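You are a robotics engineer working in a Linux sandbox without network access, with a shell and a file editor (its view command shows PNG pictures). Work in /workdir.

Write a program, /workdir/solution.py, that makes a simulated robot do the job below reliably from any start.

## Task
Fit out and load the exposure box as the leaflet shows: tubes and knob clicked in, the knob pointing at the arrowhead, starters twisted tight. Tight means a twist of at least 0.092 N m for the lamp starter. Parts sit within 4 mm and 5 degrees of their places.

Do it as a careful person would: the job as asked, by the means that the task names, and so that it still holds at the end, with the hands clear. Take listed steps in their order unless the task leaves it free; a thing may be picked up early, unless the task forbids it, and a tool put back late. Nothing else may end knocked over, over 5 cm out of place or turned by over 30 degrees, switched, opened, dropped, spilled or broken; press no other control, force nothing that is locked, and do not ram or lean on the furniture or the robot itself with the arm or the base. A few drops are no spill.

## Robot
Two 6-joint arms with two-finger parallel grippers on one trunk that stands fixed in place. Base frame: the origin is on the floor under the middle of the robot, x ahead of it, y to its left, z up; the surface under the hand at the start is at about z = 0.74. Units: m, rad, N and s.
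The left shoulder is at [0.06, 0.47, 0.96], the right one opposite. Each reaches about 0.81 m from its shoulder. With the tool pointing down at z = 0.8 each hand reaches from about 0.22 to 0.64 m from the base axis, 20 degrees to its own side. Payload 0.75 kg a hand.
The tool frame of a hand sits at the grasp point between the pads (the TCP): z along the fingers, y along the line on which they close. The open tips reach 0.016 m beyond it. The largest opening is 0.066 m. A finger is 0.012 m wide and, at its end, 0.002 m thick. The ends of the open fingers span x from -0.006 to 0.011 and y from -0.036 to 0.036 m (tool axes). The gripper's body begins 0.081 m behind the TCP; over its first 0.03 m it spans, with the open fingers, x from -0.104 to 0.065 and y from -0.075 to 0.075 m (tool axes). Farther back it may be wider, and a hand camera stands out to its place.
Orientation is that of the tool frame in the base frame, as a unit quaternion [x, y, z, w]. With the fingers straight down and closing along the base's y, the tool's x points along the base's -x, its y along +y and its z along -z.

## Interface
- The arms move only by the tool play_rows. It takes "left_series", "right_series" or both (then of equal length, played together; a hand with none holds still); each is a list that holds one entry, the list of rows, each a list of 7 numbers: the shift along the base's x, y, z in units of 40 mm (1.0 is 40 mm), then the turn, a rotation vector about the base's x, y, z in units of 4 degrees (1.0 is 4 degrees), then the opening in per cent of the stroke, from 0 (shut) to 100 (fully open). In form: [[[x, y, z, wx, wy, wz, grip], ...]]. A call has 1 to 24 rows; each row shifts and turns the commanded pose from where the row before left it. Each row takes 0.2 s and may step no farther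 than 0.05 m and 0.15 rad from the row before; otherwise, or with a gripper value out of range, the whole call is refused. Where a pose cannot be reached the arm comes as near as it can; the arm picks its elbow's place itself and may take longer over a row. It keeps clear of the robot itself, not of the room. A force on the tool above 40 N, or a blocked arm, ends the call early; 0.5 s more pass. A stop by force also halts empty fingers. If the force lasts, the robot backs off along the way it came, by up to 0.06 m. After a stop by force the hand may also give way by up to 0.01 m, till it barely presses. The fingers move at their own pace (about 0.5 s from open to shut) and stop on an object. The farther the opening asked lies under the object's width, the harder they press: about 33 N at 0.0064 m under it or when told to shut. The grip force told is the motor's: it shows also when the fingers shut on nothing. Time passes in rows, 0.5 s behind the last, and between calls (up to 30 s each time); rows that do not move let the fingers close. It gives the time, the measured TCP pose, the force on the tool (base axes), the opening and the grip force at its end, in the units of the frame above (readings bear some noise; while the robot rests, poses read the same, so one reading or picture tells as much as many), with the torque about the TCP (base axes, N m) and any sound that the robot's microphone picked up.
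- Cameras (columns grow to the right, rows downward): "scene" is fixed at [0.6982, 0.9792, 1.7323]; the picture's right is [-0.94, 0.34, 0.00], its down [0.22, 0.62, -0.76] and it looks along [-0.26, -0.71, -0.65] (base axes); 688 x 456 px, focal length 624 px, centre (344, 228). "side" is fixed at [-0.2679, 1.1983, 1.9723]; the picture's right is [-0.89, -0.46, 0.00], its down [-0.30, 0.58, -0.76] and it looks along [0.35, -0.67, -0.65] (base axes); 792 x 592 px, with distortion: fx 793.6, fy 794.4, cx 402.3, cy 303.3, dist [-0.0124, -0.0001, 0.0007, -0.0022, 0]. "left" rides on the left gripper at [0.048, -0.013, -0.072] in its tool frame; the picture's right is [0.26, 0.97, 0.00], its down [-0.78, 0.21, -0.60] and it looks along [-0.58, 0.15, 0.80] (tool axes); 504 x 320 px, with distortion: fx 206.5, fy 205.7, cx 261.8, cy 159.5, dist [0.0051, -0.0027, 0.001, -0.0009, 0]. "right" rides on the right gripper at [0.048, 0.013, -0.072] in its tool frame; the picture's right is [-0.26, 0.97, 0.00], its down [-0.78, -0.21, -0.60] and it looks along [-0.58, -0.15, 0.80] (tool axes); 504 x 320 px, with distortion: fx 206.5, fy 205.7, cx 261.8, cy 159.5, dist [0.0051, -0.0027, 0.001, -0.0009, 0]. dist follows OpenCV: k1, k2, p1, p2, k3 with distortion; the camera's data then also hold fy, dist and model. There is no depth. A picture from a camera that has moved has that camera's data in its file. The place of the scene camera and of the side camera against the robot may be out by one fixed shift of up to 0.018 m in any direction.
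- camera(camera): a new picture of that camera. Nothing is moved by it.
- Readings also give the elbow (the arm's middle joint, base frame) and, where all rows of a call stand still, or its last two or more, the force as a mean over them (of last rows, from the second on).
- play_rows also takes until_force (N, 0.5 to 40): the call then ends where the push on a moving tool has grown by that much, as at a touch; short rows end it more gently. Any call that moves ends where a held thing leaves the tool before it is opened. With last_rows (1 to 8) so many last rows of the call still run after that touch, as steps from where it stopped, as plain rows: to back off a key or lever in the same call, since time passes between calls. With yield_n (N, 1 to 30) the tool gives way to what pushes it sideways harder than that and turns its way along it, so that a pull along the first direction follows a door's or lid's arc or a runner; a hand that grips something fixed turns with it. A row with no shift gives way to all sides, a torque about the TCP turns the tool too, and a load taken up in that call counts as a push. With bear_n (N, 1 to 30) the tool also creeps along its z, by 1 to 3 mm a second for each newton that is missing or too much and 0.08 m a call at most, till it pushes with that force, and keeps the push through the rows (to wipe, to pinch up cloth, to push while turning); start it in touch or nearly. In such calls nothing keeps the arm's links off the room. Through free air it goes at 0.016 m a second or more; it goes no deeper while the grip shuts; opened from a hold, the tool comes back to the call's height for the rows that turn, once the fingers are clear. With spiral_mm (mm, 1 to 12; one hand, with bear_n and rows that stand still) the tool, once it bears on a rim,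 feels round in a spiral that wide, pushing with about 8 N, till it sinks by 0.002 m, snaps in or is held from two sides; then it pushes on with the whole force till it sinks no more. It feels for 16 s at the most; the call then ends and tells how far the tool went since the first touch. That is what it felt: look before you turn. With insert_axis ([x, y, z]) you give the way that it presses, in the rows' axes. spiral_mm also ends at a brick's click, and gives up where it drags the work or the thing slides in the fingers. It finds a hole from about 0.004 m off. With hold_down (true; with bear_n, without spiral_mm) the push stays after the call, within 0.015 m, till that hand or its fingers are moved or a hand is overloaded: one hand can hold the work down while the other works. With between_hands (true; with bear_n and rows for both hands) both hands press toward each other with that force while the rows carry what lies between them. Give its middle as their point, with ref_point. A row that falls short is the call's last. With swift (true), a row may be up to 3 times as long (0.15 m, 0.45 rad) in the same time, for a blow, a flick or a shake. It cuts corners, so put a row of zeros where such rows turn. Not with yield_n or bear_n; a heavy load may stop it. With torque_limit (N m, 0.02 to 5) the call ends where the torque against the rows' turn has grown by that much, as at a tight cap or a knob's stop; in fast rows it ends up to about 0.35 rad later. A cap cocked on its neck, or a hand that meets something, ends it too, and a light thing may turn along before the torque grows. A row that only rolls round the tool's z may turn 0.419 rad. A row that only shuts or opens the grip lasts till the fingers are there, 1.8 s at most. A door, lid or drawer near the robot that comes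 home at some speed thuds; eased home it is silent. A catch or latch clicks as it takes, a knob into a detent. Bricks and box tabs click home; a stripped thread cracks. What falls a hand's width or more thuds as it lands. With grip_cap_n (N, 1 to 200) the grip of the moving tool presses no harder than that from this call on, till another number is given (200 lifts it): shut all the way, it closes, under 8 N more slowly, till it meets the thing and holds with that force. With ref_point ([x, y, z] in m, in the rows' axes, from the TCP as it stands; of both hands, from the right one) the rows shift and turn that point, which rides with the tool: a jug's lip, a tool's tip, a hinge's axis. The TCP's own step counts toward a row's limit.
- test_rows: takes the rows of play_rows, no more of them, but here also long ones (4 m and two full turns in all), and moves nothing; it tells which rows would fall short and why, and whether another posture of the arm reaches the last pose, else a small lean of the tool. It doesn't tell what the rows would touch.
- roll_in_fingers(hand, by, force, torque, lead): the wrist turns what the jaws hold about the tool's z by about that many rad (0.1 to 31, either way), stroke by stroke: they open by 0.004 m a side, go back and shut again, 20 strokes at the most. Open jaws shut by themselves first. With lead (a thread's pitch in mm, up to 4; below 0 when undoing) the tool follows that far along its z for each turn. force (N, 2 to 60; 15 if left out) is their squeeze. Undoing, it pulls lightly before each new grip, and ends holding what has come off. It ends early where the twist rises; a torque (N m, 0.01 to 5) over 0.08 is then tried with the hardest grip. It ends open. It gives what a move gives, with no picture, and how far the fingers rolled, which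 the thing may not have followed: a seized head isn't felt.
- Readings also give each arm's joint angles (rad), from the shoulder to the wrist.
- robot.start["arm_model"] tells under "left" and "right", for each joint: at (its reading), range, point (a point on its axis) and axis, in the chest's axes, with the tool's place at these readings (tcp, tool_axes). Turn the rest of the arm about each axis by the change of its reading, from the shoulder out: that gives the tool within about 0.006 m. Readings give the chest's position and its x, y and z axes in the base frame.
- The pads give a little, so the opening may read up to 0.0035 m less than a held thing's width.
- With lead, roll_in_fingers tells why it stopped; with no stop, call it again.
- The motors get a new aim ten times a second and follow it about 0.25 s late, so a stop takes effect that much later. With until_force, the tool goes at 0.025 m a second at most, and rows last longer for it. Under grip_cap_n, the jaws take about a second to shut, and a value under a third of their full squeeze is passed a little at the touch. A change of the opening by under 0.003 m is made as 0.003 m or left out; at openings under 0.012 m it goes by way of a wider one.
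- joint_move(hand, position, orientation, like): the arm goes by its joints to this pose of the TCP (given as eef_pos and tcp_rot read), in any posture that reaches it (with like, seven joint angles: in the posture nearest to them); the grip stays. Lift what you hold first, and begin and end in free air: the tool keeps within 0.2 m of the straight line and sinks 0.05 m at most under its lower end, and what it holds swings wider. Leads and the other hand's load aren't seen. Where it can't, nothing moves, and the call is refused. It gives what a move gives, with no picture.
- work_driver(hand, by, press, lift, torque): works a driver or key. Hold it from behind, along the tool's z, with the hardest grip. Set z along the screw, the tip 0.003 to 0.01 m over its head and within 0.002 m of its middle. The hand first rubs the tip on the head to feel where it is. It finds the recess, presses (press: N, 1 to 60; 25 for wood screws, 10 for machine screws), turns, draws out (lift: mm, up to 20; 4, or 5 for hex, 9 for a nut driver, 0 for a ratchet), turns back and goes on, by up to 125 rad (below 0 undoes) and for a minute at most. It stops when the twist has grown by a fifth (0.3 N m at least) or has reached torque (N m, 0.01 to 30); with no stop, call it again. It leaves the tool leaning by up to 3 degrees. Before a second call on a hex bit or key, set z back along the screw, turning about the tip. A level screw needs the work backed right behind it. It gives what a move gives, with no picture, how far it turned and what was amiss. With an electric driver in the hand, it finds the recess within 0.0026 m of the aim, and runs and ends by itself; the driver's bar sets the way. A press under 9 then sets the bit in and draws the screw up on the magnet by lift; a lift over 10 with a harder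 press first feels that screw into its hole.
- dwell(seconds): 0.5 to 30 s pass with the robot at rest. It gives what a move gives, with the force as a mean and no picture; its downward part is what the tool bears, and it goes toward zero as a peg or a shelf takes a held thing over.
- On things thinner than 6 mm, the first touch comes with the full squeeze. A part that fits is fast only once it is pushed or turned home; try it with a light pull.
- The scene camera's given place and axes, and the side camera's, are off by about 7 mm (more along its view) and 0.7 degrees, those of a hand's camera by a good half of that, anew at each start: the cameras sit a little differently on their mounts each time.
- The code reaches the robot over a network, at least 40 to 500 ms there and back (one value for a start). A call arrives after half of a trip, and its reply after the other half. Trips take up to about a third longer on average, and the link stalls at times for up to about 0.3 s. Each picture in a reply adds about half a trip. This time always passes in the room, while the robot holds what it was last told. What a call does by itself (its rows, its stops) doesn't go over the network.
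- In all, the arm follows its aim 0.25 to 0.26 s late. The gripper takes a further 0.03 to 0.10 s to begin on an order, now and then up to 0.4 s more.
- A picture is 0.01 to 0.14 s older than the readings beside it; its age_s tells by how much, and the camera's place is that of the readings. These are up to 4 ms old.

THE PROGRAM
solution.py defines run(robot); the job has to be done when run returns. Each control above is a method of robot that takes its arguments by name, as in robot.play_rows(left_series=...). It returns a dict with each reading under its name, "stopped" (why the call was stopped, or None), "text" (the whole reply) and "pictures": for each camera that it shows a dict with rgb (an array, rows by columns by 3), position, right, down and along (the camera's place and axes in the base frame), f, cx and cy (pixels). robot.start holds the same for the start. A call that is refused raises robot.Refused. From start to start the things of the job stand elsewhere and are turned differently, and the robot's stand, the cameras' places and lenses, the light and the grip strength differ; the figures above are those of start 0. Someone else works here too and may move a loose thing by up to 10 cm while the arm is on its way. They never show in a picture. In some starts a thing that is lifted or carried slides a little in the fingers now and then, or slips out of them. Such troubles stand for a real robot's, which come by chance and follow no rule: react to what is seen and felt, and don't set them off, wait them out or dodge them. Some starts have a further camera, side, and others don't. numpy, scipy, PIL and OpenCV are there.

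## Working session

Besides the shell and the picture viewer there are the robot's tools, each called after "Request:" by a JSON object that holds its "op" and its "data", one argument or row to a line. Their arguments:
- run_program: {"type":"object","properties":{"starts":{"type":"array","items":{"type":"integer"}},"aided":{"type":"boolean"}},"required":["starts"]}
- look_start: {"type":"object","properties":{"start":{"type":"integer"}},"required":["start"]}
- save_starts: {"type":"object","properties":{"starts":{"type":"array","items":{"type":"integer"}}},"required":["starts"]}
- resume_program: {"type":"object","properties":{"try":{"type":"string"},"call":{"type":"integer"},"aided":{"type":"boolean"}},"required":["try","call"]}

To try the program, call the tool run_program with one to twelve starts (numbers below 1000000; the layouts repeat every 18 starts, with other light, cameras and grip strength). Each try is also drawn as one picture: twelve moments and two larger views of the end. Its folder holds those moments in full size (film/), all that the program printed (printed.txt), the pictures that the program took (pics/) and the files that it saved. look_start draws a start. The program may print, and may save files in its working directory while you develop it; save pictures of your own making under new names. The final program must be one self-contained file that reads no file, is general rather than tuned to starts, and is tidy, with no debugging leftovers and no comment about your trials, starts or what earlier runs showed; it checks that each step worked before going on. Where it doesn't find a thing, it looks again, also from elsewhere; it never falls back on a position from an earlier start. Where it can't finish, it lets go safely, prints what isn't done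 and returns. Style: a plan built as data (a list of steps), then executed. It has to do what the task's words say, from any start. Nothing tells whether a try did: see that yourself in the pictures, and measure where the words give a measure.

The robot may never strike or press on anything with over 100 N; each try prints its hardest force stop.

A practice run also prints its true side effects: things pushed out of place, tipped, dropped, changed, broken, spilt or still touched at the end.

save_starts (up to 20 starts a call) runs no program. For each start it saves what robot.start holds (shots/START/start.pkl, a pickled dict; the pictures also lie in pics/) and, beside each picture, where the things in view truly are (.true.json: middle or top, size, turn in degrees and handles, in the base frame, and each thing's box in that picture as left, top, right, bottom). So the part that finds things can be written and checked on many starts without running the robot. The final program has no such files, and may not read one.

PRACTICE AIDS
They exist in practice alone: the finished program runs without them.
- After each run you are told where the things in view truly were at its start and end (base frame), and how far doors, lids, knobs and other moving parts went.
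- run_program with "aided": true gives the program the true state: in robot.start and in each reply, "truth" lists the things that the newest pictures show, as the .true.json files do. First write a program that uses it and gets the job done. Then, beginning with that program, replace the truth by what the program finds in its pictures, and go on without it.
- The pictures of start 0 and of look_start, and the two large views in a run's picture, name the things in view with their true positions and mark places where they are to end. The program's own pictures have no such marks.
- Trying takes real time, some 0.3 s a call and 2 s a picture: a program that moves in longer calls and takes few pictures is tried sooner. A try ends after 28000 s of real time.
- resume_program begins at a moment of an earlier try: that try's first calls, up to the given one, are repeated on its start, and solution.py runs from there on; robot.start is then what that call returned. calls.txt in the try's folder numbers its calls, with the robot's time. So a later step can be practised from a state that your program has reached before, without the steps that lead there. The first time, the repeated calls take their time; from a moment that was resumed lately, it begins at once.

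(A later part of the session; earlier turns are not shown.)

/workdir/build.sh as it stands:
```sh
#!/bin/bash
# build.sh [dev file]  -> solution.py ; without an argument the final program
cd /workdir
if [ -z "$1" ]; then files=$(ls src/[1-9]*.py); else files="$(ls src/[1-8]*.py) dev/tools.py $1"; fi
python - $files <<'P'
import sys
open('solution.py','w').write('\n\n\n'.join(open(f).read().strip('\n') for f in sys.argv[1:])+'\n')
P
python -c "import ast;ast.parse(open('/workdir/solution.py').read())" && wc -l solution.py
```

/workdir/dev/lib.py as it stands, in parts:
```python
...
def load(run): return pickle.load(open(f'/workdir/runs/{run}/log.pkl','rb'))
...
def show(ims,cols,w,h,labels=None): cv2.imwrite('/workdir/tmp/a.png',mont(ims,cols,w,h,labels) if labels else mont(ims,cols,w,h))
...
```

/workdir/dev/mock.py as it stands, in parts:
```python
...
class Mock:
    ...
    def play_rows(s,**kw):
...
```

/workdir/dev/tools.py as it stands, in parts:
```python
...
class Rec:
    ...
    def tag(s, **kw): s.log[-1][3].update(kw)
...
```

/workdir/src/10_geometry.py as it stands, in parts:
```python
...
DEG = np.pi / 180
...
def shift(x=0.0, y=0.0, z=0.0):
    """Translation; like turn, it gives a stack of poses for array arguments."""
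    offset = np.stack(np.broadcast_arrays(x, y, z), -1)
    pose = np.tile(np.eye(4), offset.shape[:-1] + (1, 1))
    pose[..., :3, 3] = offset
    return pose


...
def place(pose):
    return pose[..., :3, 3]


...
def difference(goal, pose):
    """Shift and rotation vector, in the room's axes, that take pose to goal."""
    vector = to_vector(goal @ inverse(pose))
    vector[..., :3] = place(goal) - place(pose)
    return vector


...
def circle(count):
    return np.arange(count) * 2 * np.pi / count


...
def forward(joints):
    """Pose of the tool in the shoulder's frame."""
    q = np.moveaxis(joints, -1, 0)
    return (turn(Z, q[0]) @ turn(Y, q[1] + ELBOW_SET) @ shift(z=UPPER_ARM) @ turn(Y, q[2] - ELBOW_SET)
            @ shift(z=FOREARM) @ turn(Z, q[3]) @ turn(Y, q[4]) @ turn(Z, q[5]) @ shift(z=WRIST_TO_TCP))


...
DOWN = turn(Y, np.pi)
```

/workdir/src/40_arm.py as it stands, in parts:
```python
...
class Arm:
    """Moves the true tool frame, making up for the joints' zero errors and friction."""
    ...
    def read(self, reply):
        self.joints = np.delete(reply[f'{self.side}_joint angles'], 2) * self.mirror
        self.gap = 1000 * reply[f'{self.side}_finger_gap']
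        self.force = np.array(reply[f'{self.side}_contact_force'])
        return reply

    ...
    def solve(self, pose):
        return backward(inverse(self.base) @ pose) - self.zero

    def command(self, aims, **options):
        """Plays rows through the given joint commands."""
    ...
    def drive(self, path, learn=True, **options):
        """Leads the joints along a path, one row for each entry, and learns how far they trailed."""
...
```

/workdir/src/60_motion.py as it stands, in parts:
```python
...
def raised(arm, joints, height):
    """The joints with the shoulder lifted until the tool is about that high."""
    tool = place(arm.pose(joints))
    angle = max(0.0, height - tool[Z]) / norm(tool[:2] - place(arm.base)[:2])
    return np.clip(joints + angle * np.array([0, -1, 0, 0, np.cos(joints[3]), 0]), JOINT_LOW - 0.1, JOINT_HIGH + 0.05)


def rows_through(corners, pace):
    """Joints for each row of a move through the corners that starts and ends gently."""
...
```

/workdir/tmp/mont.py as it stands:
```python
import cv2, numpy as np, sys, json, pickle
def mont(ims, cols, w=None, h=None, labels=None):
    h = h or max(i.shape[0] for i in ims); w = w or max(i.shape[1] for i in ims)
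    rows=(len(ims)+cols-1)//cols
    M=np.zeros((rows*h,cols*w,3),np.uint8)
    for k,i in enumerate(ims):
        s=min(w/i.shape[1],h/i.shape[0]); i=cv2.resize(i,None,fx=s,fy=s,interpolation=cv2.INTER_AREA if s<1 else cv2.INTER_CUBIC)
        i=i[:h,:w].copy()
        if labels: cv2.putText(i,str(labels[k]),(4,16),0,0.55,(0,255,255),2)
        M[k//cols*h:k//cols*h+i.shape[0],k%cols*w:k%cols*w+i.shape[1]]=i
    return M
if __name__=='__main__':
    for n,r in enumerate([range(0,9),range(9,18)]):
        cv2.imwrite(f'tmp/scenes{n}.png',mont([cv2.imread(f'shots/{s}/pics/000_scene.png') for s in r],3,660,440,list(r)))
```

Request:
{"op": "run_program", "data": {
  "starts": [0,6,2,3,10,15],
  "aided": true
}}

```text
start 0: the program ran to its end; ended at 221 s after 130 calls; force stops 0; side effects: none; picture: runs/008_start0/film.png
truly, at the start (base frame, m): framed glass middle [0.557, 0.316, 0.749], turned -170.0 degrees; pink coated screen middle [0.288, 0.374, 0.754], turned 105.0 degrees; pressure pad middle [0.236, -0.295, 0.765], turned -94.0 degrees; red ring weight middle [0.486, -0.538, 0.75], turned -110.0 degrees; red ring weight middle [0.26, -0.443, 0.75], turned -105.0 degrees; lamp tube middle [0.445, -0.353, 0.753], turned -111.0 degrees; lamp starter middle [0.312, -0.279, 0.75], turned 87.0 degrees; lamp tube middle [0.478, -0.366, 0.753], turned -111.0 degrees; lamp starter middle [0.353, -0.256, 0.758], turned -60.0 degrees; lamp tube middle [0.61, -0.427, 0.748], turned 88.0 degrees; lamp starter middle [0.374, -0.394, 0.75], turned -162.0 degrees; timer knob middle [0.355, -0.517, 0.748], turned 97.0 degrees; exposure box middle [0.385, -0.049, 0.767], turned -90.0 degrees; tube rest middle [0.479, -0.366, 0.746], turned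 -111.0 degrees; exposure leaflet middle [0.631, -0.058, 0.873], turned -92.0 degrees
truly, at the end (base frame, m): framed glass middle [0.557, 0.316, 0.749], turned -170.0 degrees; pink coated screen middle [0.288, 0.374, 0.754], turned 105.0 degrees; pressure pad middle [0.236, -0.295, 0.765], turned -94.0 degrees; red ring weight middle [0.486, -0.538, 0.75], turned -110.0 degrees; red ring weight middle [0.26, -0.443, 0.75], turned -105.0 degrees; lamp tube middle [0.445, -0.353, 0.753], turned -111.0 degrees; lamp starter middle [0.312, -0.279, 0.75], turned 87.0 degrees; lamp tube middle [0.478, -0.366, 0.753], turned -111.0 degrees; lamp starter middle [0.353, -0.256, 0.758], turned -60.0 degrees; lamp tube middle [0.61, -0.427, 0.748], turned 88.0 degrees; lamp starter middle [0.374, -0.394, 0.75], turned -162.0 degrees; timer knob middle [0.355, -0.517, 0.748], turned 97.0 degrees; tube rest middle [0.479, -0.366, 0.746], turned -111.0 degrees
right 0.54/21.1 0.45/3.6 0.62/1.6 0.62/1.6 0.61/1.1 0.39/1.0 0.37/0.7 0.44/1.1 zero [ 0.   0.1  0.2 -0.8  1.8 -2.9] base [-0.  -0.   5.6] box [-5.6 -1.1  0. ]
[1.1 0.7 1.6 3.1 1.5] [2.5 2.3 1.5 1.9 2.8] [5.4 0.6 1.  2.2 1.7] [3.  2.7 0.8 0.9 1.1] [1.8 1.1 2.4 2.2 1. ] [2.3 0.4 0.7 1.  1.6] [1.8 1.5 3.1 0.7 3. ] [1.7 1.4 1.  1.8 1.6]
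left 0.50/15.7 0.54/1.6 0.48/1.8 0.42/1.5 0.42/0.9 0.34/1.0 0.41/1.8 0.52/0.6 zero [ 0.5 -0.1  0.1 -2.   1.1 -4.8] base [0.3 1.6 4. ] box [-5.6 -1.1  0. ]
time 221.3 cpu 4 calls 131

start 6: the program ran to its end; ended at 207 s after 129 calls; force stops 0; side effects: none; picture: runs/008_start6/film.png
truly, at the start (base frame, m): framed glass middle [0.701, 0.44, 0.749], turned 157.0 degrees; pink coated screen middle [0.417, 0.52, 0.754], turned 114.0 degrees; pressure pad middle [0.343, -0.192, 0.765], turned 106.0 degrees; red ring weight middle [0.539, -0.321, 0.75], turned -105.0 degrees; red ring weight middle [0.337, 0.077, 0.75], turned -70.0 degrees; lamp tube middle [0.554, -0.2, 0.753], turned -86.0 degrees; lamp starter middle [0.442, -0.133, 0.75], turned 56.0 degrees; lamp tube middle [0.59, -0.197, 0.753], turned -86.0 degrees; lamp starter middle [0.596, -0.1, 0.75], turned -173.0 degrees; lamp tube middle [0.689, -0.226, 0.748], turned 93.0 degrees; lamp starter middle [0.494, -0.23, 0.75], turned 98.0 degrees; timer knob middle [0.44, -0.292, 0.748], turned 98.0 degrees; exposure box middle [0.485, 0.101, 0.767], turned -90.0 degrees; tube rest middle [0.59, -0.197, 0.746], turned -86.0 degrees
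truly, at the end (base frame, m): framed glass middle [0.701, 0.44, 0.749], turned 157.0 degrees; pink coated screen middle [0.417, 0.52, 0.754], turned 114.0 degrees; pressure pad middle [0.349, -0.255, 0.765], turned 105.0 degrees; red ring weight middle [0.539, -0.321, 0.75], turned -105.0 degrees; red ring weight middle [0.337, 0.077, 0.75], turned -70.0 degrees; lamp tube middle [0.554, -0.2, 0.753], turned -86.0 degrees; lamp starter middle [0.442, -0.133, 0.75], turned 56.0 degrees; lamp tube middle [0.59, -0.197, 0.753], turned -86.0 degrees; lamp starter middle [0.596, -0.1, 0.75], turned -173.0 degrees; lamp tube middle [0.689, -0.226, 0.748], turned 93.0 degrees; lamp starter middle [0.494, -0.23, 0.75], turned 98.0 degrees; timer knob middle [0.44, -0.292, 0.748], turned 98.0 degrees
right 0.53/15.2 0.56/3.2 0.48/1.3 0.67/0.7 0.52/1.3 0.45/1.0 0.44/0.7 0.54/1.7 zero [ 0.  -0.4  0.5  1.6 -0.4 -1.3] base [-0.   0.   6.3] box [-6.1  5.2  0. ]
[4.8 4.1 2.  2.8 3.4] [1.  1.2 0.7 3.7 0.6] [2.2 0.6 2.1 2.5 1.9] [1.2 0.9 2.7 1.8 2.2] [1.8 1.4 1.4 1.1 1.8] [2.6 2.  1.3 1.7 1.5] [3.3 3.6 4.  2.8 3.1] [1.2 1.7 1.4 1.  0.6]
left 0.61/11.7 0.76/0.6 0.58/2.0 0.57/0.5 0.49/1.1 0.55/0.7 0.51/0.9 0.65/1.0 zero [ 0.8  0.   0.1 -1.  -0.3 -4.3] base [-10.    2.4   3.1] box [-6.1  5.2  0. ]
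time 206.7 cpu 5 calls 130

start 2: the program ran to its end; ended at 236 s after 129 calls; force stops 0; side effects: none; picture: runs/008_start2/film.png
truly, at the start (base frame, m): framed glass middle [0.612, 0.403, 0.749], turned 145.0 degrees; pink coated screen middle [0.369, 0.373, 0.754], turned -78.0 degrees; pressure pad middle [0.335, -0.187, 0.765], turned -88.0 degrees; red ring weight middle [0.337, -0.34, 0.75], turned -173.0 degrees; red ring weight middle [0.38, -0.44, 0.75], turned -30.0 degrees; lamp tube middle [0.552, -0.251, 0.753], turned -68.0 degrees; lamp starter middle [0.464, -0.145, 0.75], turned 67.0 degrees; lamp tube middle [0.586, -0.237, 0.753], turned -68.0 degrees; lamp starter middle [0.421, -0.289, 0.75], turned 151.0 degrees; lamp tube middle [0.619, -0.223, 0.753], turned -68.0 degrees; lamp starter middle [0.489, -0.242, 0.758], turned -97.0 degrees; timer knob middle [0.509, -0.367, 0.748], turned -20.0 degrees; exposure box middle [0.485, 0.051, 0.767], turned -90.0 degrees; tube rest middle [0.586, -0.237, 0.746], turned -68.0 degrees
truly, at the end (base frame, m): framed glass middle [0.612, 0.403, 0.749], turned 145.0 degrees; pink coated screen middle [0.369, 0.373, 0.754], turned -78.0 degrees; pressure pad middle [0.335, -0.187, 0.765], turned -88.0 degrees; red ring weight middle [0.337, -0.34, 0.75], turned -173.0 degrees; red ring weight middle [0.38, -0.44, 0.75], turned -30.0 degrees; lamp tube middle [0.552, -0.251, 0.753], turned -68.0 degrees; lamp starter middle [0.464, -0.145, 0.75], turned 67.0 degrees; lamp tube middle [0.586, -0.237, 0.753], turned -68.0 degrees; lamp starter middle [0.421, -0.289, 0.75], turned 151.0 degrees; lamp tube middle [0.619, -0.223, 0.753], turned -68.0 degrees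; lamp starter middle [0.489, -0.242, 0.758], turned -97.0 degrees; timer knob middle [0.509, -0.367, 0.748], turned -20.0 degrees
right 0.65/11.5 0.63/1.9 0.49/2.1 0.64/0.8 0.56/0.3 0.43/1.5 0.46/2.7 0.49/0.8 zero [-0.   0.3 -0.   2.2 -1.8  2.9] base [ 0.  -0.   6.9] box [-0.   6.9  0. ]
[3.5 2.6 0.9 1.9 4.1] [1.7 1.3 1.4 1.  0.4] [4.  2.7 2.  1.1 5.1] [3.9 3.9 1.7 1.7 4.9] [2.3 1.5 2.7 4.4 2.6] [5.7 3.4 2.  1.3 1.1] [0.9 1.5 0.8 4.2 2.5] [1.1 1.7 1.2 3.3 3.6]
left 0.30/22.4 0.40/18.9 0.47/1.2 0.40/0.8 0.36/1.0 0.32/0.7 0.40/0.7 0.48/1.0 zero [ 0.9  0.2 -0.5 -0.6  2.4 -3.7] base [1.2 2.9 3.1] box [-0.   6.9  0. ]
time 236.0 cpu 5 calls 130

start 3: the program ran to its end; ended at 217 s after 130 calls; force stops 0; side effects: none; picture: runs/008_start3/film.png
truly, at the start (base frame, m): framed glass middle [0.649, 0.422, 0.749], turned 77.0 degrees; pink coated screen middle [0.427, 0.395, 0.754], turned -81.0 degrees; pressure pad middle [0.306, -0.217, 0.765], turned -123.0 degrees; red ring weight middle [0.282, -0.342, 0.75], turned -9.0 degrees; red ring weight middle [0.632, -0.327, 0.75], turned 166.0 degrees; lamp tube middle [0.483, -0.281, 0.753], turned -92.0 degrees; lamp starter middle [0.563, -0.134, 0.75], turned -155.0 degrees; lamp tube middle [0.519, -0.282, 0.753], turned -92.0 degrees; lamp starter middle [0.499, -0.153, 0.758], turned -102.0 degrees; lamp tube middle [0.555, -0.284, 0.753], turned -92.0 degrees; lamp starter middle [0.408, -0.242, 0.75], turned 18.0 degrees; timer knob middle [0.437, -0.383, 0.748], turned -17.0 degrees; exposure box middle [0.435, 0.051, 0.767], turned -90.0 degrees; tube rest middle [0.52, -0.282, 0.746], turned -92.0 degrees; exposure leaflet middle [0.728, -0.016, 0.873], turned -85.0 degrees
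truly, at the end (base frame, m): framed glass middle [0.649, 0.422, 0.749], turned 77.0 degrees; pink coated screen middle [0.427, 0.395, 0.754], turned -81.0 degrees; pressure pad middle [0.306, -0.217, 0.765], turned -123.0 degrees; red ring weight middle [0.282, -0.342, 0.75], turned -9.0 degrees; red ring weight middle [0.632, -0.327, 0.75], turned 166.0 degrees; lamp tube middle [0.483, -0.281, 0.753], turned -92.0 degrees; lamp starter middle [0.563, -0.134, 0.75], turned -155.0 degrees; lamp tube middle [0.519, -0.282, 0.753], turned -92.0 degrees; lamp starter middle [0.499, -0.153, 0.758], turned -102.0 degrees; lamp tube middle [0.555, -0.284, 0.753], turned -92.0 degrees; lamp starter middle [0.408, -0.242, 0.75], turned 18.0 degrees; timer knob middle [0.437, -0.383, 0.748], turned -17.0 degrees; tube rest middle [0.52, -0.282, 0.746], turned -92.0 degrees
right 0.59/11.5 0.62/2.9 0.52/0.8 0.68/0.9 0.57/1.0 0.47/0.9 0.47/1.3 0.51/1.5 zero [ 0.  -0.3  0.1  0.9 -0.5  2.3] base [-0.  -0.   2.5] box [-0.3  1.9  0. ]
[1.7 1.1 1.2 3.4 1.5] [4.1 2.  3.1 1.2 0.5] [1.1 2.4 2.9 2.7 2.4] [0.7 1.5 3.  1.2 0.5] [2.2 1.6 2.1 0.9 3.9] [0.3 3.9 1.3 3.1 1.2] [3.6 4.2 0.6 1.8 1.4] [0.4 2.  2.9 0.4 0.4]
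left 0.59/14.2 0.59/1.1 0.55/1.0 0.57/1.0 0.49/0.4 0.56/0.6 0.48/0.7 0.62/1.6 zero [ 0.4  0.1 -0.1  0.5  1.7 -2.7] base [ 1.9 -1.   2.9] box [-0.3  1.9  0. ]
time 217.4 cpu 4 calls 131

start 10: the program ran to its end; ended at 236 s after 129 calls; force stops 0; side effects: none; picture: runs/008_start10/film.png
truly, at the start (base frame, m): framed glass middle [0.557, 0.468, 0.749], turned -117.0 degrees; pink coated screen middle [0.334, 0.392, 0.754], turned -71.0 degrees; pressure pad middle [0.295, -0.228, 0.765], turned -90.0 degrees; red ring weight middle [0.32, -0.408, 0.75], turned 51.0 degrees; red ring weight middle [0.284, -0.022, 0.75], turned -174.0 degrees; lamp tube middle [0.474, -0.252, 0.748], turned -87.0 degrees; lamp starter middle [0.529, -0.196, 0.758], turned -106.0 degrees; lamp tube middle [0.632, -0.235, 0.753], turned -78.0 degrees; lamp starter middle [0.405, -0.179, 0.758], turned -79.0 degrees; lamp tube middle [0.667, -0.227, 0.753], turned -78.0 degrees; lamp starter middle [0.382, -0.322, 0.75], turned -112.0 degrees; timer knob middle [0.272, -0.343, 0.748], turned -83.0 degrees; exposure box middle [0.435, 0.051, 0.767], turned -90.0 degrees; tube rest middle [0.632, -0.235, 0.746], turned -78.0 degrees
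truly, at the end (base frame, m): framed glass middle [0.557, 0.468, 0.749], turned -117.0 degrees; pink coated screen middle [0.334, 0.392, 0.754], turned -71.0 degrees; pressure pad middle [0.313, -0.216, 0.765], turned -82.0 degrees; red ring weight middle [0.32, -0.408, 0.75], turned 51.0 degrees; red ring weight middle [0.284, -0.022, 0.75], turned -174.0 degrees; lamp tube middle [0.474, -0.252, 0.748], turned -87.0 degrees; lamp starter middle [0.529, -0.196, 0.758], turned -106.0 degrees; lamp tube middle [0.632, -0.235, 0.753], turned -78.0 degrees; lamp starter middle [0.405, -0.179, 0.758], turned -79.0 degrees; lamp tube middle [0.667, -0.227, 0.753], turned -78.0 degrees; lamp starter middle [0.382, -0.322, 0.75], turned -112.0 degrees; timer knob middle [0.272, -0.343, 0.748], turned -83.0 degrees
right 0.57/16.8 0.59/1.8 0.46/1.2 0.64/1.4 0.53/0.6 0.43/1.0 0.46/1.9 0.47/1.2 zero [ 0.   0.3  0.4 -1.9 -3.  -0.9] base [0.  0.  6.3] box [13.8 -5.4  0. ]
[1.9 1.7 2.1 3.1 1.9] [1.4 1.2 0.7 2.3 2.7] [5.9 3.3 1.7 2.9 1. ] [1.9 4.3 2.6 2.8 2.1] [4.6 1.  1.  0.9 0.8] [2.4 1.9 3.5 2.5 0.9] [4.1 1.9 1.4 0.8 0.8] [2.2 3.3 1.1 1.3 1.6]
left 0.45/17.8 0.45/2.7 0.47/1.8 0.37/1.9 0.35/2.6 0.27/0.7 0.37/1.1 0.39/1.0 zero [-0.3  0.5 -0.3  0.  -0.5  5.1] base [14.8 -0.1 10. ] box [13.8 -5.4  0. ]
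time 235.8 cpu 4 calls 130

start 15: the program ran to its end; ended at 259 s after 129 calls; force stops 0; side effects: none; picture: runs/008_start15/film.png
truly, at the start (base frame, m): framed glass middle [0.583, 0.472, 0.749], turned -60.0 degrees; pink coated screen middle [0.338, 0.438, 0.754], turned -13.0 degrees; pressure pad middle [0.295, -0.162, 0.765], turned -93.0 degrees; red ring weight middle [0.289, -0.318, 0.75], turned -15.0 degrees; red ring weight middle [0.651, -0.235, 0.75], turned 81.0 degrees; lamp tube middle [0.478, -0.233, 0.753], turned -58.0 degrees; lamp starter middle [0.395, -0.098, 0.75], turned -149.0 degrees; lamp tube middle [0.509, -0.214, 0.753], turned -58.0 degrees; lamp starter middle [0.373, -0.168, 0.75], turned -96.0 degrees; lamp tube middle [0.539, -0.195, 0.753], turned -58.0 degrees; lamp starter middle [0.388, -0.306, 0.75], turned -132.0 degrees; timer knob middle [0.415, -0.377, 0.748], turned -19.0 degrees; exposure box middle [0.435, 0.101, 0.767], turned -90.0 degrees; tube rest middle [0.509, -0.214, 0.746], turned -58.0 degrees; exposure leaflet middle [0.683, 0.109, 0.873], turned -96.0 degrees
truly, at the end (base frame, m): framed glass middle [0.583, 0.472, 0.749], turned -60.0 degrees; pink coated screen middle [0.338, 0.438, 0.754], turned -13.0 degrees; pressure pad middle [0.295, -0.162, 0.765], turned -93.0 degrees; red ring weight middle [0.289, -0.318, 0.75], turned -15.0 degrees; red ring weight middle [0.651, -0.235, 0.75], turned 81.0 degrees; lamp tube middle [0.478, -0.233, 0.753], turned -58.0 degrees; lamp starter middle [0.395, -0.098, 0.75], turned -149.0 degrees; lamp tube middle [0.509, -0.214, 0.753], turned -58.0 degrees; lamp starter middle [0.373, -0.168, 0.75], turned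 -96.0 degrees; lamp tube middle [0.539, -0.195, 0.753], turned -58.0 degrees; lamp starter middle [0.388, -0.306, 0.75], turned -132.0 degrees; timer knob middle [0.415, -0.377, 0.748], turned -19.0 degrees; tube rest middle [0.509, -0.214, 0.746], turned -58.0 degrees
right 0.54/12.0 0.47/0.8 0.41/2.8 0.50/0.6 0.40/1.3 0.32/2.2 0.37/3.0 0.35/0.8 zero [-0.  -0.3  0.7  0.8 -0.   1.1] base [ 0.  -0.   4.8] box [-4.2  1.9  0. ]
[5.7 1.5 6.1 8.  4.7] [1.4 2.9 1.4 2.7 2.2] [2.2 2.1 1.3 1.9 2.4] [3.7 4.7 3.9 3.  0.8] [2.6 5.1 3.9 1.3 1.7] [2.4 4.4 2.7 2.9 1.3] [0.9 1.2 1.2 2.2 4.4] [5.6 1.8 3.3 3.3 2.7]
left 0.49/13.2 0.54/4.8 0.47/1.6 0.40/3.7 0.39/2.7 0.38/5.9 0.37/3.4 0.46/4.8 zero [-1.4 -0.   1.2  3.5 -1.5  0.2] base [-3.9 -0.1  8.9] box [-4.2  1.9  0. ]
time 259.0 cpu 4 calls 130
```

```bash
cd /workdir
cat > tmp/t3.py <<'E'
import sys; sys.path.insert(0,'/workdir/dev')
from lib import *
np.set_printoptions(precision=0,formatter={'float':lambda x:f'{x:4.0f}'})
log=load(sys.argv[1]); E=[(e[3],e[2]) for e in log if 'path' in e[3] and e[3]['side']=='right']
n=0
for (a,ra),(b,rb) in zip(E,E[1:]):
    if len(b['path'])<=3:
        n+=1
        if n>int(sys.argv[2]): break
        print('want',(b['path'][-1]-a['joints'])*1e3,'daim',(b['aim']-a['aim'])*1e3,'got',(b['joints']-a['joints'])*1e3,'lead',(b['aim']-b['joints'])*1e3)
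E
python tmp/t3.py 008_start15 20; python tmp/t3.py 008_start2 10
```

```text
want [  -2   -5   31   -5   -9    4] daim [ -10   -5   20   -5   -9    4] got [   0   -2   14   -7   -6   11] lead [  -2  -50   51   -1  -63   -3]
want [  -2   -3   17    2   -3   -7] daim [  -3   -3   17    9   -3  -11] got [  -2   -7   23    2   -3   -4] lead [  -3  -46   45    6  -63  -10]
want [   0    4   -6   -0   -0   -3] daim [   0   51  -40    0    0   -3] got [  -2    4  -18    1   -5    0] lead [  -1    1   23    5  -58  -13]
want [   2   -0   12   -1    5   -3] daim [  11    0   35   -7   15   -4] got [   7    2   26   -3   12  -12] lead [   3   -1   32    1  -55   -6]
want [  -5   -2  -14    2   -7    9] daim [ -11  -47  -22    7  -15   11] got [  -5  -16   -5    3   -7   12] lead [  -3  -32   14    5  -63   -6]
want [   0   53   12   -1  -60   -4] daim [   0   87   30    0  -60   -3] got [  -3   49   19    6  -75   -5] lead [  -0    5   25   -1  -49   -4]
want [   3    4   -7   -7   15    1] daim [   6    4  -17   -5    8   -1] got [   0    7   -1    0    0   -3] lead [   6    3    9   -6  -41   -2]
want [   3   -3   -6   -7   15    4] daim [   4  -38   -6   -8   16    4] got [   5    0   -6  -14   16    1] lead [   5  -35    9   -0  -41    1]
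want [  -2   -3    0    7   -1    3] daim [ -10   -4    0   12   -9    3] got [  -7    0   -5    8    0    4] lead [   2  -38   14    4  -50    1]
want [   5   -3    5   -1   -1   -1] daim [   8   -4   16    0   -2    0] got [   3    0    0    0   -4    2] lead [   8  -42   30    4  -49   -1]
want [  -5    5   -5    7   -0  -10] daim [  -5   51  -27   11    0  -10] got [  -5   12  -11    0    2   -5] lead [  -2    1   10   17  -44  -20]
want [   0   -7    6    7   -2   -5] daim [   0  -46   22    8   -8   -5] got [  -2   -2    2   12   -7  -11] lead [  -0  -42   30   13  -44  -14]
want [   2   -5    4   -5    5    6] daim [   5   -5    4  -12    8   11] got [   0   -5    3   -5   10    4] lead [   5  -42   31    6  -47   -7]
want [   2    0    1   -0   -5    2] daim [   3    0    0    0   -3    2] got [   5   -2    2    0    0    5] lead [   3  -40   29    6  -50  -11]
want [  -3    2   -1   -0   -5   -3] daim [  -8   44  -20    0   -6   -7] got [  -3    6   -5    0  -12   -4] lead [  -2   -2   14    6  -44  -13]
want [   0   39   24   -0  -56    1] daim [   0   39   42    0  -56    0] got [   0   27   37    0  -56   -1] lead [  -2    9   18    6  -44  -12]
want [   0   12  -13   -0    0    2] daim [   0   12  -17    0    0    3] got [   0   16   -7    0    2    0] lead [  -2    5    8    6  -46   -9]
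want [   0   -4   -6   -0   -2    2] daim [   0  -51   -6    0    0    3] got [   1   -7  -14   -6    5   14] lead [  -3  -40   16   12  -50  -20]
want [  -1    3    8    6   -7  -12] daim [   0   47   10    7   -7   -5] got [   0    0    3    9   -3  -13] lead [  -3    8   24   10  -54  -13]
want [  -1    3    5   -3   -4    1] daim [   0    4    5   -7   -4    0] got [   0    0   11   -9  -13    4] lead [  -3   11   18   12  -45  -17]
want [  -7   10   -6    1   -2   -5] daim [ -14   57  -28    0   -2  -15] got [ -11    7   -2    0  -18   -9] lead [  -1   21  -28  -11   14    0]
want [   4    3   -4    1   16    4] daim [   7    3   -4    0   12   10] got [   2    7   -3   -2   14    0] lead [   4   17  -29   -9   12   10]
want [   2   -4   -1    3    2    4] daim [   2  -50    0    9    2    5] got [   2   -5    0    6    4    6] lead [   4  -28  -29   -6   10    9]
want [  -0    1   -1   -3   -2   -2] daim [   0   47    0   -8    2  -11] got [   5    4   -2   -9   -2   -4] lead [  -1   14  -27   -5   14    2]
want [  -5   -3    1    6    0    2] daim [  -5  -45   26    5    0    9] got [  -5   -6   14    5    2    0] lead [  -1  -25  -15   -6   12   11]
want [   0   38   11    1  -60    2] daim [   0   77   11    0  -58    3] got [   0   37   10   -2  -51    5] lead [  -1   16  -14   -4    6    9]
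want [   0    1    1    3   -9   -3] daim [   0    1    0    1   -9  -10] got [   0    3    0    0   -5    0] lead [  -1   14  -14   -3    2   -1]
want [   0   -2    1    3   -4   -3] daim [   0  -40    0    4   -4   -4] got [   0    0    0    6   -9   -8] lead [  -1  -27  -14   -5    7    3]
want [   0   -2    1   -3    5    5] daim [   0   -3    0   -4    9   11] got [   0   -1   -1   -2   12    7] lead [  -1  -29  -13   -7    4    7]
want [   0   -1    2   -1   -7   -2] daim [   0    0    1   -1   -3   -6] got [   0    0    0   -2   -3    0] lead [  -1  -29  -13   -6    3    1]
```

```bash
cd /workdir && cat > tmp/t4.py <<'E'
import sys; sys.path.insert(0,'/workdir/dev')
from lib import *
np.set_printoptions(precision=0,formatter={'float':lambda x:f'{x:4.0f}'})
log=load('008_start15')
for i,e in enumerate(log):
    if 'aim' in e[3] and e[3]['side']=='right' and i<52:
        ex=[l for l in e[2]['text'].split('\n') if l and not l.startswith(('left_','right_','time_s','chest','left joints','right joints'))]
        print(i,len(e[3]['aims']),'lead',(e[3]['aim']-e[3]['joints'])*1e3,'q',e[3]['joints']/DEG,e[2]['stopped'],str(ex)[:200])
log=load('006_start8'); Q=[np.delete(e[2]['right_joint angles'],2) for e in log if 'right_series' in e[1]][-62:]
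d=np.diff(Q,axis=0)*1e3
for k in range(0,60,10): print(k//10,d[k:k+10].T.round().astype(int).tolist())
E
python tmp/t4.py
```

```text
2 14 lead [  20  -20   30  -19  -23   16] q [  -1  -21  110    1   87   -1] None []
4 31 lead [   3  -36   70   -4  -69   23] q [  71   35   43  -27   95 -129] None []
7 27 lead [   3  -32   10  -11   -4    3] q [  36   24   59   21   92    7] None []
10 28 lead [   1 -109  216   -4 -125   68] q [  59   54   14  -35   89 -143] None []
12 28 lead [   0    0    0    0    0    0] q [  59   54   14  -35   89 -143] None ['right hand out of reach, approached as far as the arm can: row 1 (row 1: the arm is stretched; short by 0.028 m and 0.07 rad)']
15 30 lead [   1  -95  116   -0  -88  -10] q [  51   52   31    8   85   39] None []
17 13 lead [  -2  -32   40    7  -49   -9] q [  57   51   45  -11   77  -14] None []
19 10 lead [  -4  -16   49   40  -56  -45] q [  50   54   48   28   52  -12] None []
21 15 lead [   3  -48   30   -9  -37   -5] q [  46   44   66   19   59   66] None []
23 10 lead [   9   -3    2  -17  -23    8] q [  53   63   33   17   59  121] None []
26 43 lead [  -0  -32    1   -3   -5   -7] q [  55   40   66   -3   52 -154] None []
28 12 lead [  -1    5  -16   12   -8  -15] q [  62   59   41  -14   49  -78] None []
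30 10 lead [  -7  -47   25   21  -26  -15] q [  54   51   49   -3   72  -51] None []
32 16 lead [  -2  -43   38    5  -40  -11] q [  47   18   89   13   85   28] None []
34 8 lead [  -3  -31   63   -5  -63  -19] q [  35   48   40    9  106   20] None []
36 7 lead [   1  -72   76   -4  -75    3] q [  35   47   41   -5   86   18] None []
38 11 lead [  -6  -61   50   16  -45  -14] q [   6   41   50   -1   93  -10] None []
40 7 lead [  -1  -42   36   11  -43  -15] q [   6   22   84    1   90  -10] None []
42 8 lead [   5  -18   28   11  -51   -5] q [   9   -6  122    2   81   -8] None []
44 11 lead [   3    5   15    9  -57  -16] q [  44   27   93   12   73   23] None []
46 16 lead [  12  -10   15   -9  -52   14] q [  42   11  126   24   32   96] None []
48 19 lead [  -2    3    2   68   -8  -74] q [  42    8  138   62   17  168] None []
51 28 lead [   7    2    6  -17  -37    4] q [  50   44   74   -8   65   66] None []
0 [[5, 11, 15, 11, -5, -13, -14, -10, -10, -13], [2, 0, 0, 0, 0, 2, 0, 0, 0, 0], [2, 7, 2, 0, 2, 0, 0, 0, 0, 0], [-5, 0, 0, 0, 0, 0, 0, 0, 0, 0], [0, -7, 0, 0, 0, 0, 0, 0, 0, 0], [11, -2, 0, 2, 0, -2, 0, 0, 0, 0]]
1 [[-1, 0, 0, 0, 0, 0, -2, 0, 0, 0], [7, 10, 11, 8, 4, 0, 0, -7, -14, -16], [0, 0, 0, 3, 0, 0, 0, 0, 0, 0], [0, 0, 0, 0, 0, 2, 0, -2, 4, -2], [0, -2, 0, -4, 7, 2, -2, 2, 0, -7], [0, 0, 0, 0, -2, 0, 0, -1, 1, 0]]
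2 [[-2, 0, 0, 0, 0, 0, 0, 0, 0, 0], [0, 0, 0, -2, 0, 0, -1, 0, 0, -2], [5, 7, 14, 9, 0, -7, -12, -11, -14, -7], [-2, 0, 2, 0, -2, 0, 0, 0, 0, 2], [0, 2, 0, 2, 1, 0, 2, 0, 0, 0], [-1, 0, 0, 0, 0, 0, 0, 0, 0, 0]]
3 [[0, 0, 0, 0, 0, 0, 0, 0, 0, 0], [0, 0, 0, 0, -2, 0, 0, 0, -2, 0], [-1, 0, 0, 0, -2, -2, 0, 0, 0, 0], [9, 7, 14, 12, -5, -14, -11, -14, -8, -11], [-5, 0, -2, 0, 5, 0, 2, -2, 0, -1], [1, 2, 2, 2, 0, 0, -4, 5, -5, 0]]
4 [[0, 0, 0, 0, 0, 0, 0, 0, 0, 0], [0, 0, 0, 0, -1, 0, 0, 0, 0, 0], [0, -2, 0, 0, 0, 0, -1, 0, 0, 0], [-5, 2, -4, 0, 2, 2, 0, 1, -1, 0], [7, 8, 16, 9, 0, -5, -16, -9, -16, -14], [0, 0, 0, 0, 0, 0, 0, 0, 0, 0]]
5 [[0, 0, 0, 0, 0, 0, 0, 0, 0, 0], [0, 0, 0, -2, 0, 0, 0, 0, 0, 0], [0, 0, 0, 0, 0, 0, 0, 0, 1, 0], [1, 0, 0, 0, -3, 0, -2, 2, 2, -2], [0, 0, -1, -4, 0, 0, 0, -3, 5, 0], [2, 12, 12, 14, 0, -12, -9, -15, -18, -2]]
```

```bash
cd /workdir && cat > tmp/t4.py <<'E'
import sys; sys.path.insert(0,'/workdir/dev')
from lib import *
import matplotlib; matplotlib.use('Agg'); import matplotlib.pyplot as plt
fig,ax=plt.subplots(2,6,figsize=(19,7))
for k,n in enumerate((0,2,3,6,10,15)):
    log=load(f'008_start{n}'); D=[]
    for i,e in enumerate(log):
        if 'aim' in e[3] and e[3]['side']=='right':
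            D.append(difference(forward(e[3]['aim']),forward(e[3]['joints'])))
            if 'reach' in e[2]['text']: print(n,i,len(D))
    D=np.array(D); ax[0,k].plot(D[:,:3]); ax[1,k].plot(D[:,3:]*1e3); ax[0,k].set_title(n); ax[0,k].grid(); ax[1,k].grid()
plt.tight_layout(); plt.savefig('tmp/a.png',dpi=85)
E
python tmp/t4.py
```

```text
Traceback (most recent call last):
  File "/workdir/tmp/t4.py", line 3, in <module>
    import matplotlib; matplotlib.use('Agg'); import matplotlib.pyplot as plt
    ^^^^^^^^^^^^^^^^^
ModuleNotFoundError: No module named 'matplotlib'
```

```bash
cd /workdir && cat >> dev/lib.py <<'E'
def plot(D,w=420,h=280,title='',dots=False,x=None):
    D=np.asarray(D,float).reshape(len(D),-1); im=np.full((h,w,3),255,np.uint8); lo,hi=min(D.min(),0),max(D.max(),0)+1e-9
    x=np.arange(len(D)) if x is None else np.asarray(x,float); xs=35+(x-x.min())/max(np.ptp(x),1e-9)*(w-45); fy=lambda y:h-12-(y-lo)/(hi-lo)*(h-30)
    st=10**np.floor(np.log10((hi-lo)/2)); st*=2 if (hi-lo)/st>10 else 1
    for y in np.arange(np.ceil(lo/st)*st,hi,st): cv2.line(im,(30,int(fy(y))),(w,int(fy(y))),(215,215,215) if abs(y)>1e-9 else (0,0,0)); cv2.putText(im,f'{y:g}'[:5],(0,int(fy(y))+4),0,.38,(0,0,0))
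    for c,d in zip([(0,0,220),(0,160,0),(220,0,0),(0,170,220),(200,0,200),(120,120,120)],D.T):
        P=np.c_[xs,fy(d)].astype(np.int32)
        if dots:
            for p in P: cv2.circle(im,tuple(p),2,c,-1)
        else: cv2.polylines(im,[P],False,c,1,cv2.LINE_AA)
    cv2.putText(im,f'{title} x:{x.min():.3g}..{x.max():.3g}',(40,12),0,.45,(0,0,0)); return im
E
cat > tmp/t4.py <<'E'
import sys; sys.path.insert(0,'/workdir/dev')
from lib import *
A=[];B=[]
for k,n in enumerate((0,2,3,6,15)):
    log=load(f'008_start{n}'); D=[]
    for i,e in enumerate(log):
        if 'aim' in e[3] and e[3]['side']=='right':
            D.append(difference(forward(e[3]['aim']),forward(e[3]['joints'])))
            if 'reach' in e[2]['text']: print(n,i,len(D))
    D=np.array(D); A.append(plot(D[:,:3],title=n)); B.append(plot(D[:,3:]*1e3))
show(A+B,5,380,260)
E
python tmp/t4.py
```

```text
6 12 5
15 12 5
```

View /workdir/tmp/a.png

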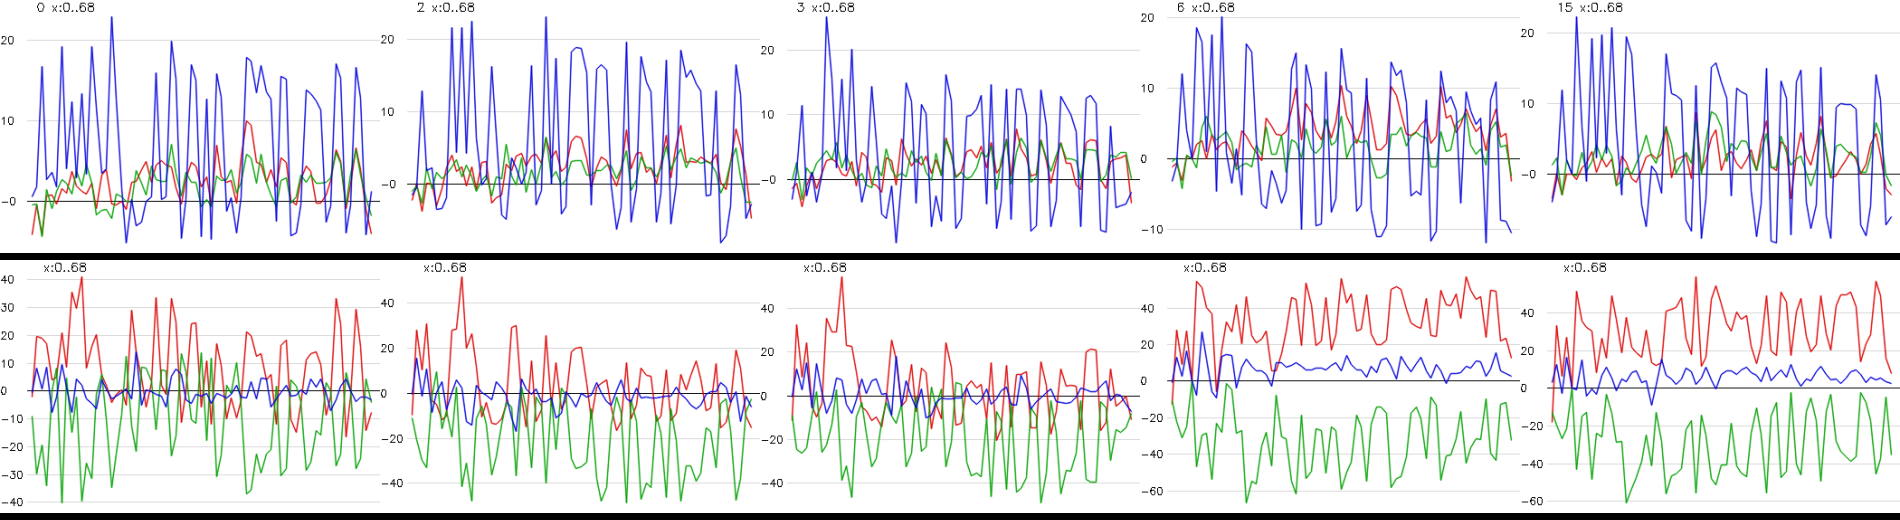

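```bash
cd /workdir && cat > dev/e6.py <<'E'
def main(robot):
    A = Arm(robot, 'right'); I = lambda v: np.round(v * 1e3).astype(int).tolist()
    G = shift(520, -480, 90) @ DOWN
    A.opening = 0
    A.drive(rows_through([A.joints, raised(A, A.solve(G), 200), A.solve(G)], 38))
    def step(d, n=1, tag=None, **k):
        q = A.joints; r = A.command([A.aim + d] * n, **k); robot.tag(what=tag); return A.joints - q
    for k in range(8): step(0, 2, 'still')
    for n in (1, 3):
        for j in range(6):
            e = np.eye(6)[j]; s = 1 if n == 1 else -1
            step(e * s * (0.06 if j == 1 else 0.035), 2, 'pre')
            for k in range(10): step(e * s * 0.0015, n, f'small{n}{j}')
    def jm(q, tag):
        P = A.told_base @ forward(q)
        A.read(robot.joint_move(hand='right', position=list(place(P) / 1000 + [0, 0, .74]), orientation=list(Rotation.from_matrix(P[:3, :3]).as_quat())))
        A.aim = q; robot.tag(what=tag, aim=q, joints=A.joints)
    q = A.solve(G)
    for k in range(8): jm(q + 0.0015 * k * np.array([1, 1, 1, 1, 1, 1]), 'jm'); 
    step(0, 2, 'afterjm')
    def to(P, tag, n=2, **k):
        A.command([A.solve(P)] * n, **k); robot.tag(what=tag)
    for z in (60, 40, 20, 10, 0, -10, -20, -30, -45, -60): to(shift(520, -480, z) @ DOWN, 'push')
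    for x, y in ((5, 0), (10, 0), (20, 0), (0, 0), (-10, 0), (-20, 0), (0, 0), (0, 5), (0, 10), (0, 20), (0, 0)): to(shift(520 + x, -480 + y, -45) @ DOWN, 'side')
    for z in (-20, 0, 20, 40, 70): to(shift(520, -480, z) @ DOWN, 'unload')
    def raw(rows, tag, **k):
        A.read(robot.play_rows(right_series=[rows], **k)); robot.tag(what=tag, joints=A.joints, aim=A.aim)
    Z0 = [0] * 7
    raw([[0, 0, -0.1, 0, 0, 0, 0]] * 24, 'until', until_force=8)
    raw([Z0] * 3, 'still'); raw([[0, 0, .5, 0, 0, 0, 0]] * 2, 'up40'); raw([[0, 0, -.3, 0, 0, 0, 0], Z0], 'down12')
    raw([Z0] * 15, 'bear', bear_n=15); raw([Z0] * 3, 'still'); raw([Z0] * 15, 'bear', bear_n=15); raw([[0, 0, .5, 0, 0, 0, 0]] * 2, 'up40')
    jm(A.solve(shift(520, -480, 50) @ DOWN), 'jm')
    raw([[0, 0, -0.25, 0, 0, 0, 0]] * 20, 'ram'); raw([Z0] * 3, 'still'); raw([[0, 0, .5, 0, 0, 0, 0]] * 3, 'up60')
E
./build.sh dev/e6.py
```

```text
914 solution.py
```

Request:
{"op": "run_program", "data": {
  "starts": [2],
  "aided": true
}}

```text
start 2: the program ran to its end; ended at 238 s after 188 calls; force stops 18, the hardest at 68 N; side effects: none; picture: runs/009_start2/film.png
truly, at the start (base frame, m): framed glass middle [0.612, 0.403, 0.749], turned 145.0 degrees; pink coated screen middle [0.369, 0.373, 0.754], turned -78.0 degrees; pressure pad middle [0.335, -0.187, 0.765], turned -88.0 degrees; red ring weight middle [0.337, -0.34, 0.75], turned -173.0 degrees; red ring weight middle [0.38, -0.44, 0.75], turned -30.0 degrees; lamp tube middle [0.552, -0.251, 0.753], turned -68.0 degrees; lamp starter middle [0.464, -0.145, 0.75], turned 67.0 degrees; lamp tube middle [0.586, -0.237, 0.753], turned -68.0 degrees; lamp starter middle [0.421, -0.289, 0.75], turned 151.0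 degrees; lamp tube middle [0.619, -0.223, 0.753], turned -68.0 degrees; lamp starter middle [0.489, -0.242, 0.758], turned -97.0 degrees; timer knob middle [0.509, -0.367, 0.748], turned -20.0 degrees; exposure box middle [0.485, 0.051, 0.767], turned -90.0 degrees; tube rest middle [0.586, -0.237, 0.746], turned -68.0 degrees
truly, at the end (base frame, m): framed glass middle [0.612, 0.403, 0.749], turned 145.0 degrees; pink coated screen middle [0.369, 0.373, 0.754], turned -78.0 degrees; pressure pad middle [0.335, -0.187, 0.765], turned -88.0 degrees; red ring weight middle [0.337, -0.34, 0.75], turned -173.0 degrees; red ring weight middle [0.38, -0.44, 0.75], turned -30.0 degrees; lamp tube middle [0.552, -0.251, 0.753], turned -68.0 degrees; lamp starter middle [0.464, -0.145, 0.75], turned 67.0 degrees; lamp tube middle [0.586, -0.237, 0.753], turned -68.0 degrees; lamp starter middle [0.421, -0.289, 0.75], turned 151.0 degrees; lamp tube middle [0.619, -0.223, 0.753], turned -68.0 degrees; lamp starter middle [0.489, -0.242, 0.758], turned -97.0 degrees; timer knob middle [0.509, -0.367, 0.748], turned -20.0 degrees; tube rest middle [0.586, -0.237, 0.746], turned -68.0 degrees; exposure box middle [0.485, 0.051, 0.767], turned -90.0 degrees; lid middle [0.87, -0.55, 0.821], turned -102.0 degrees; empty gold ink tub middle [0.87, -0.55, 0.781], turned -102.0 degrees
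time 237.9 cpu 1 calls 189
```

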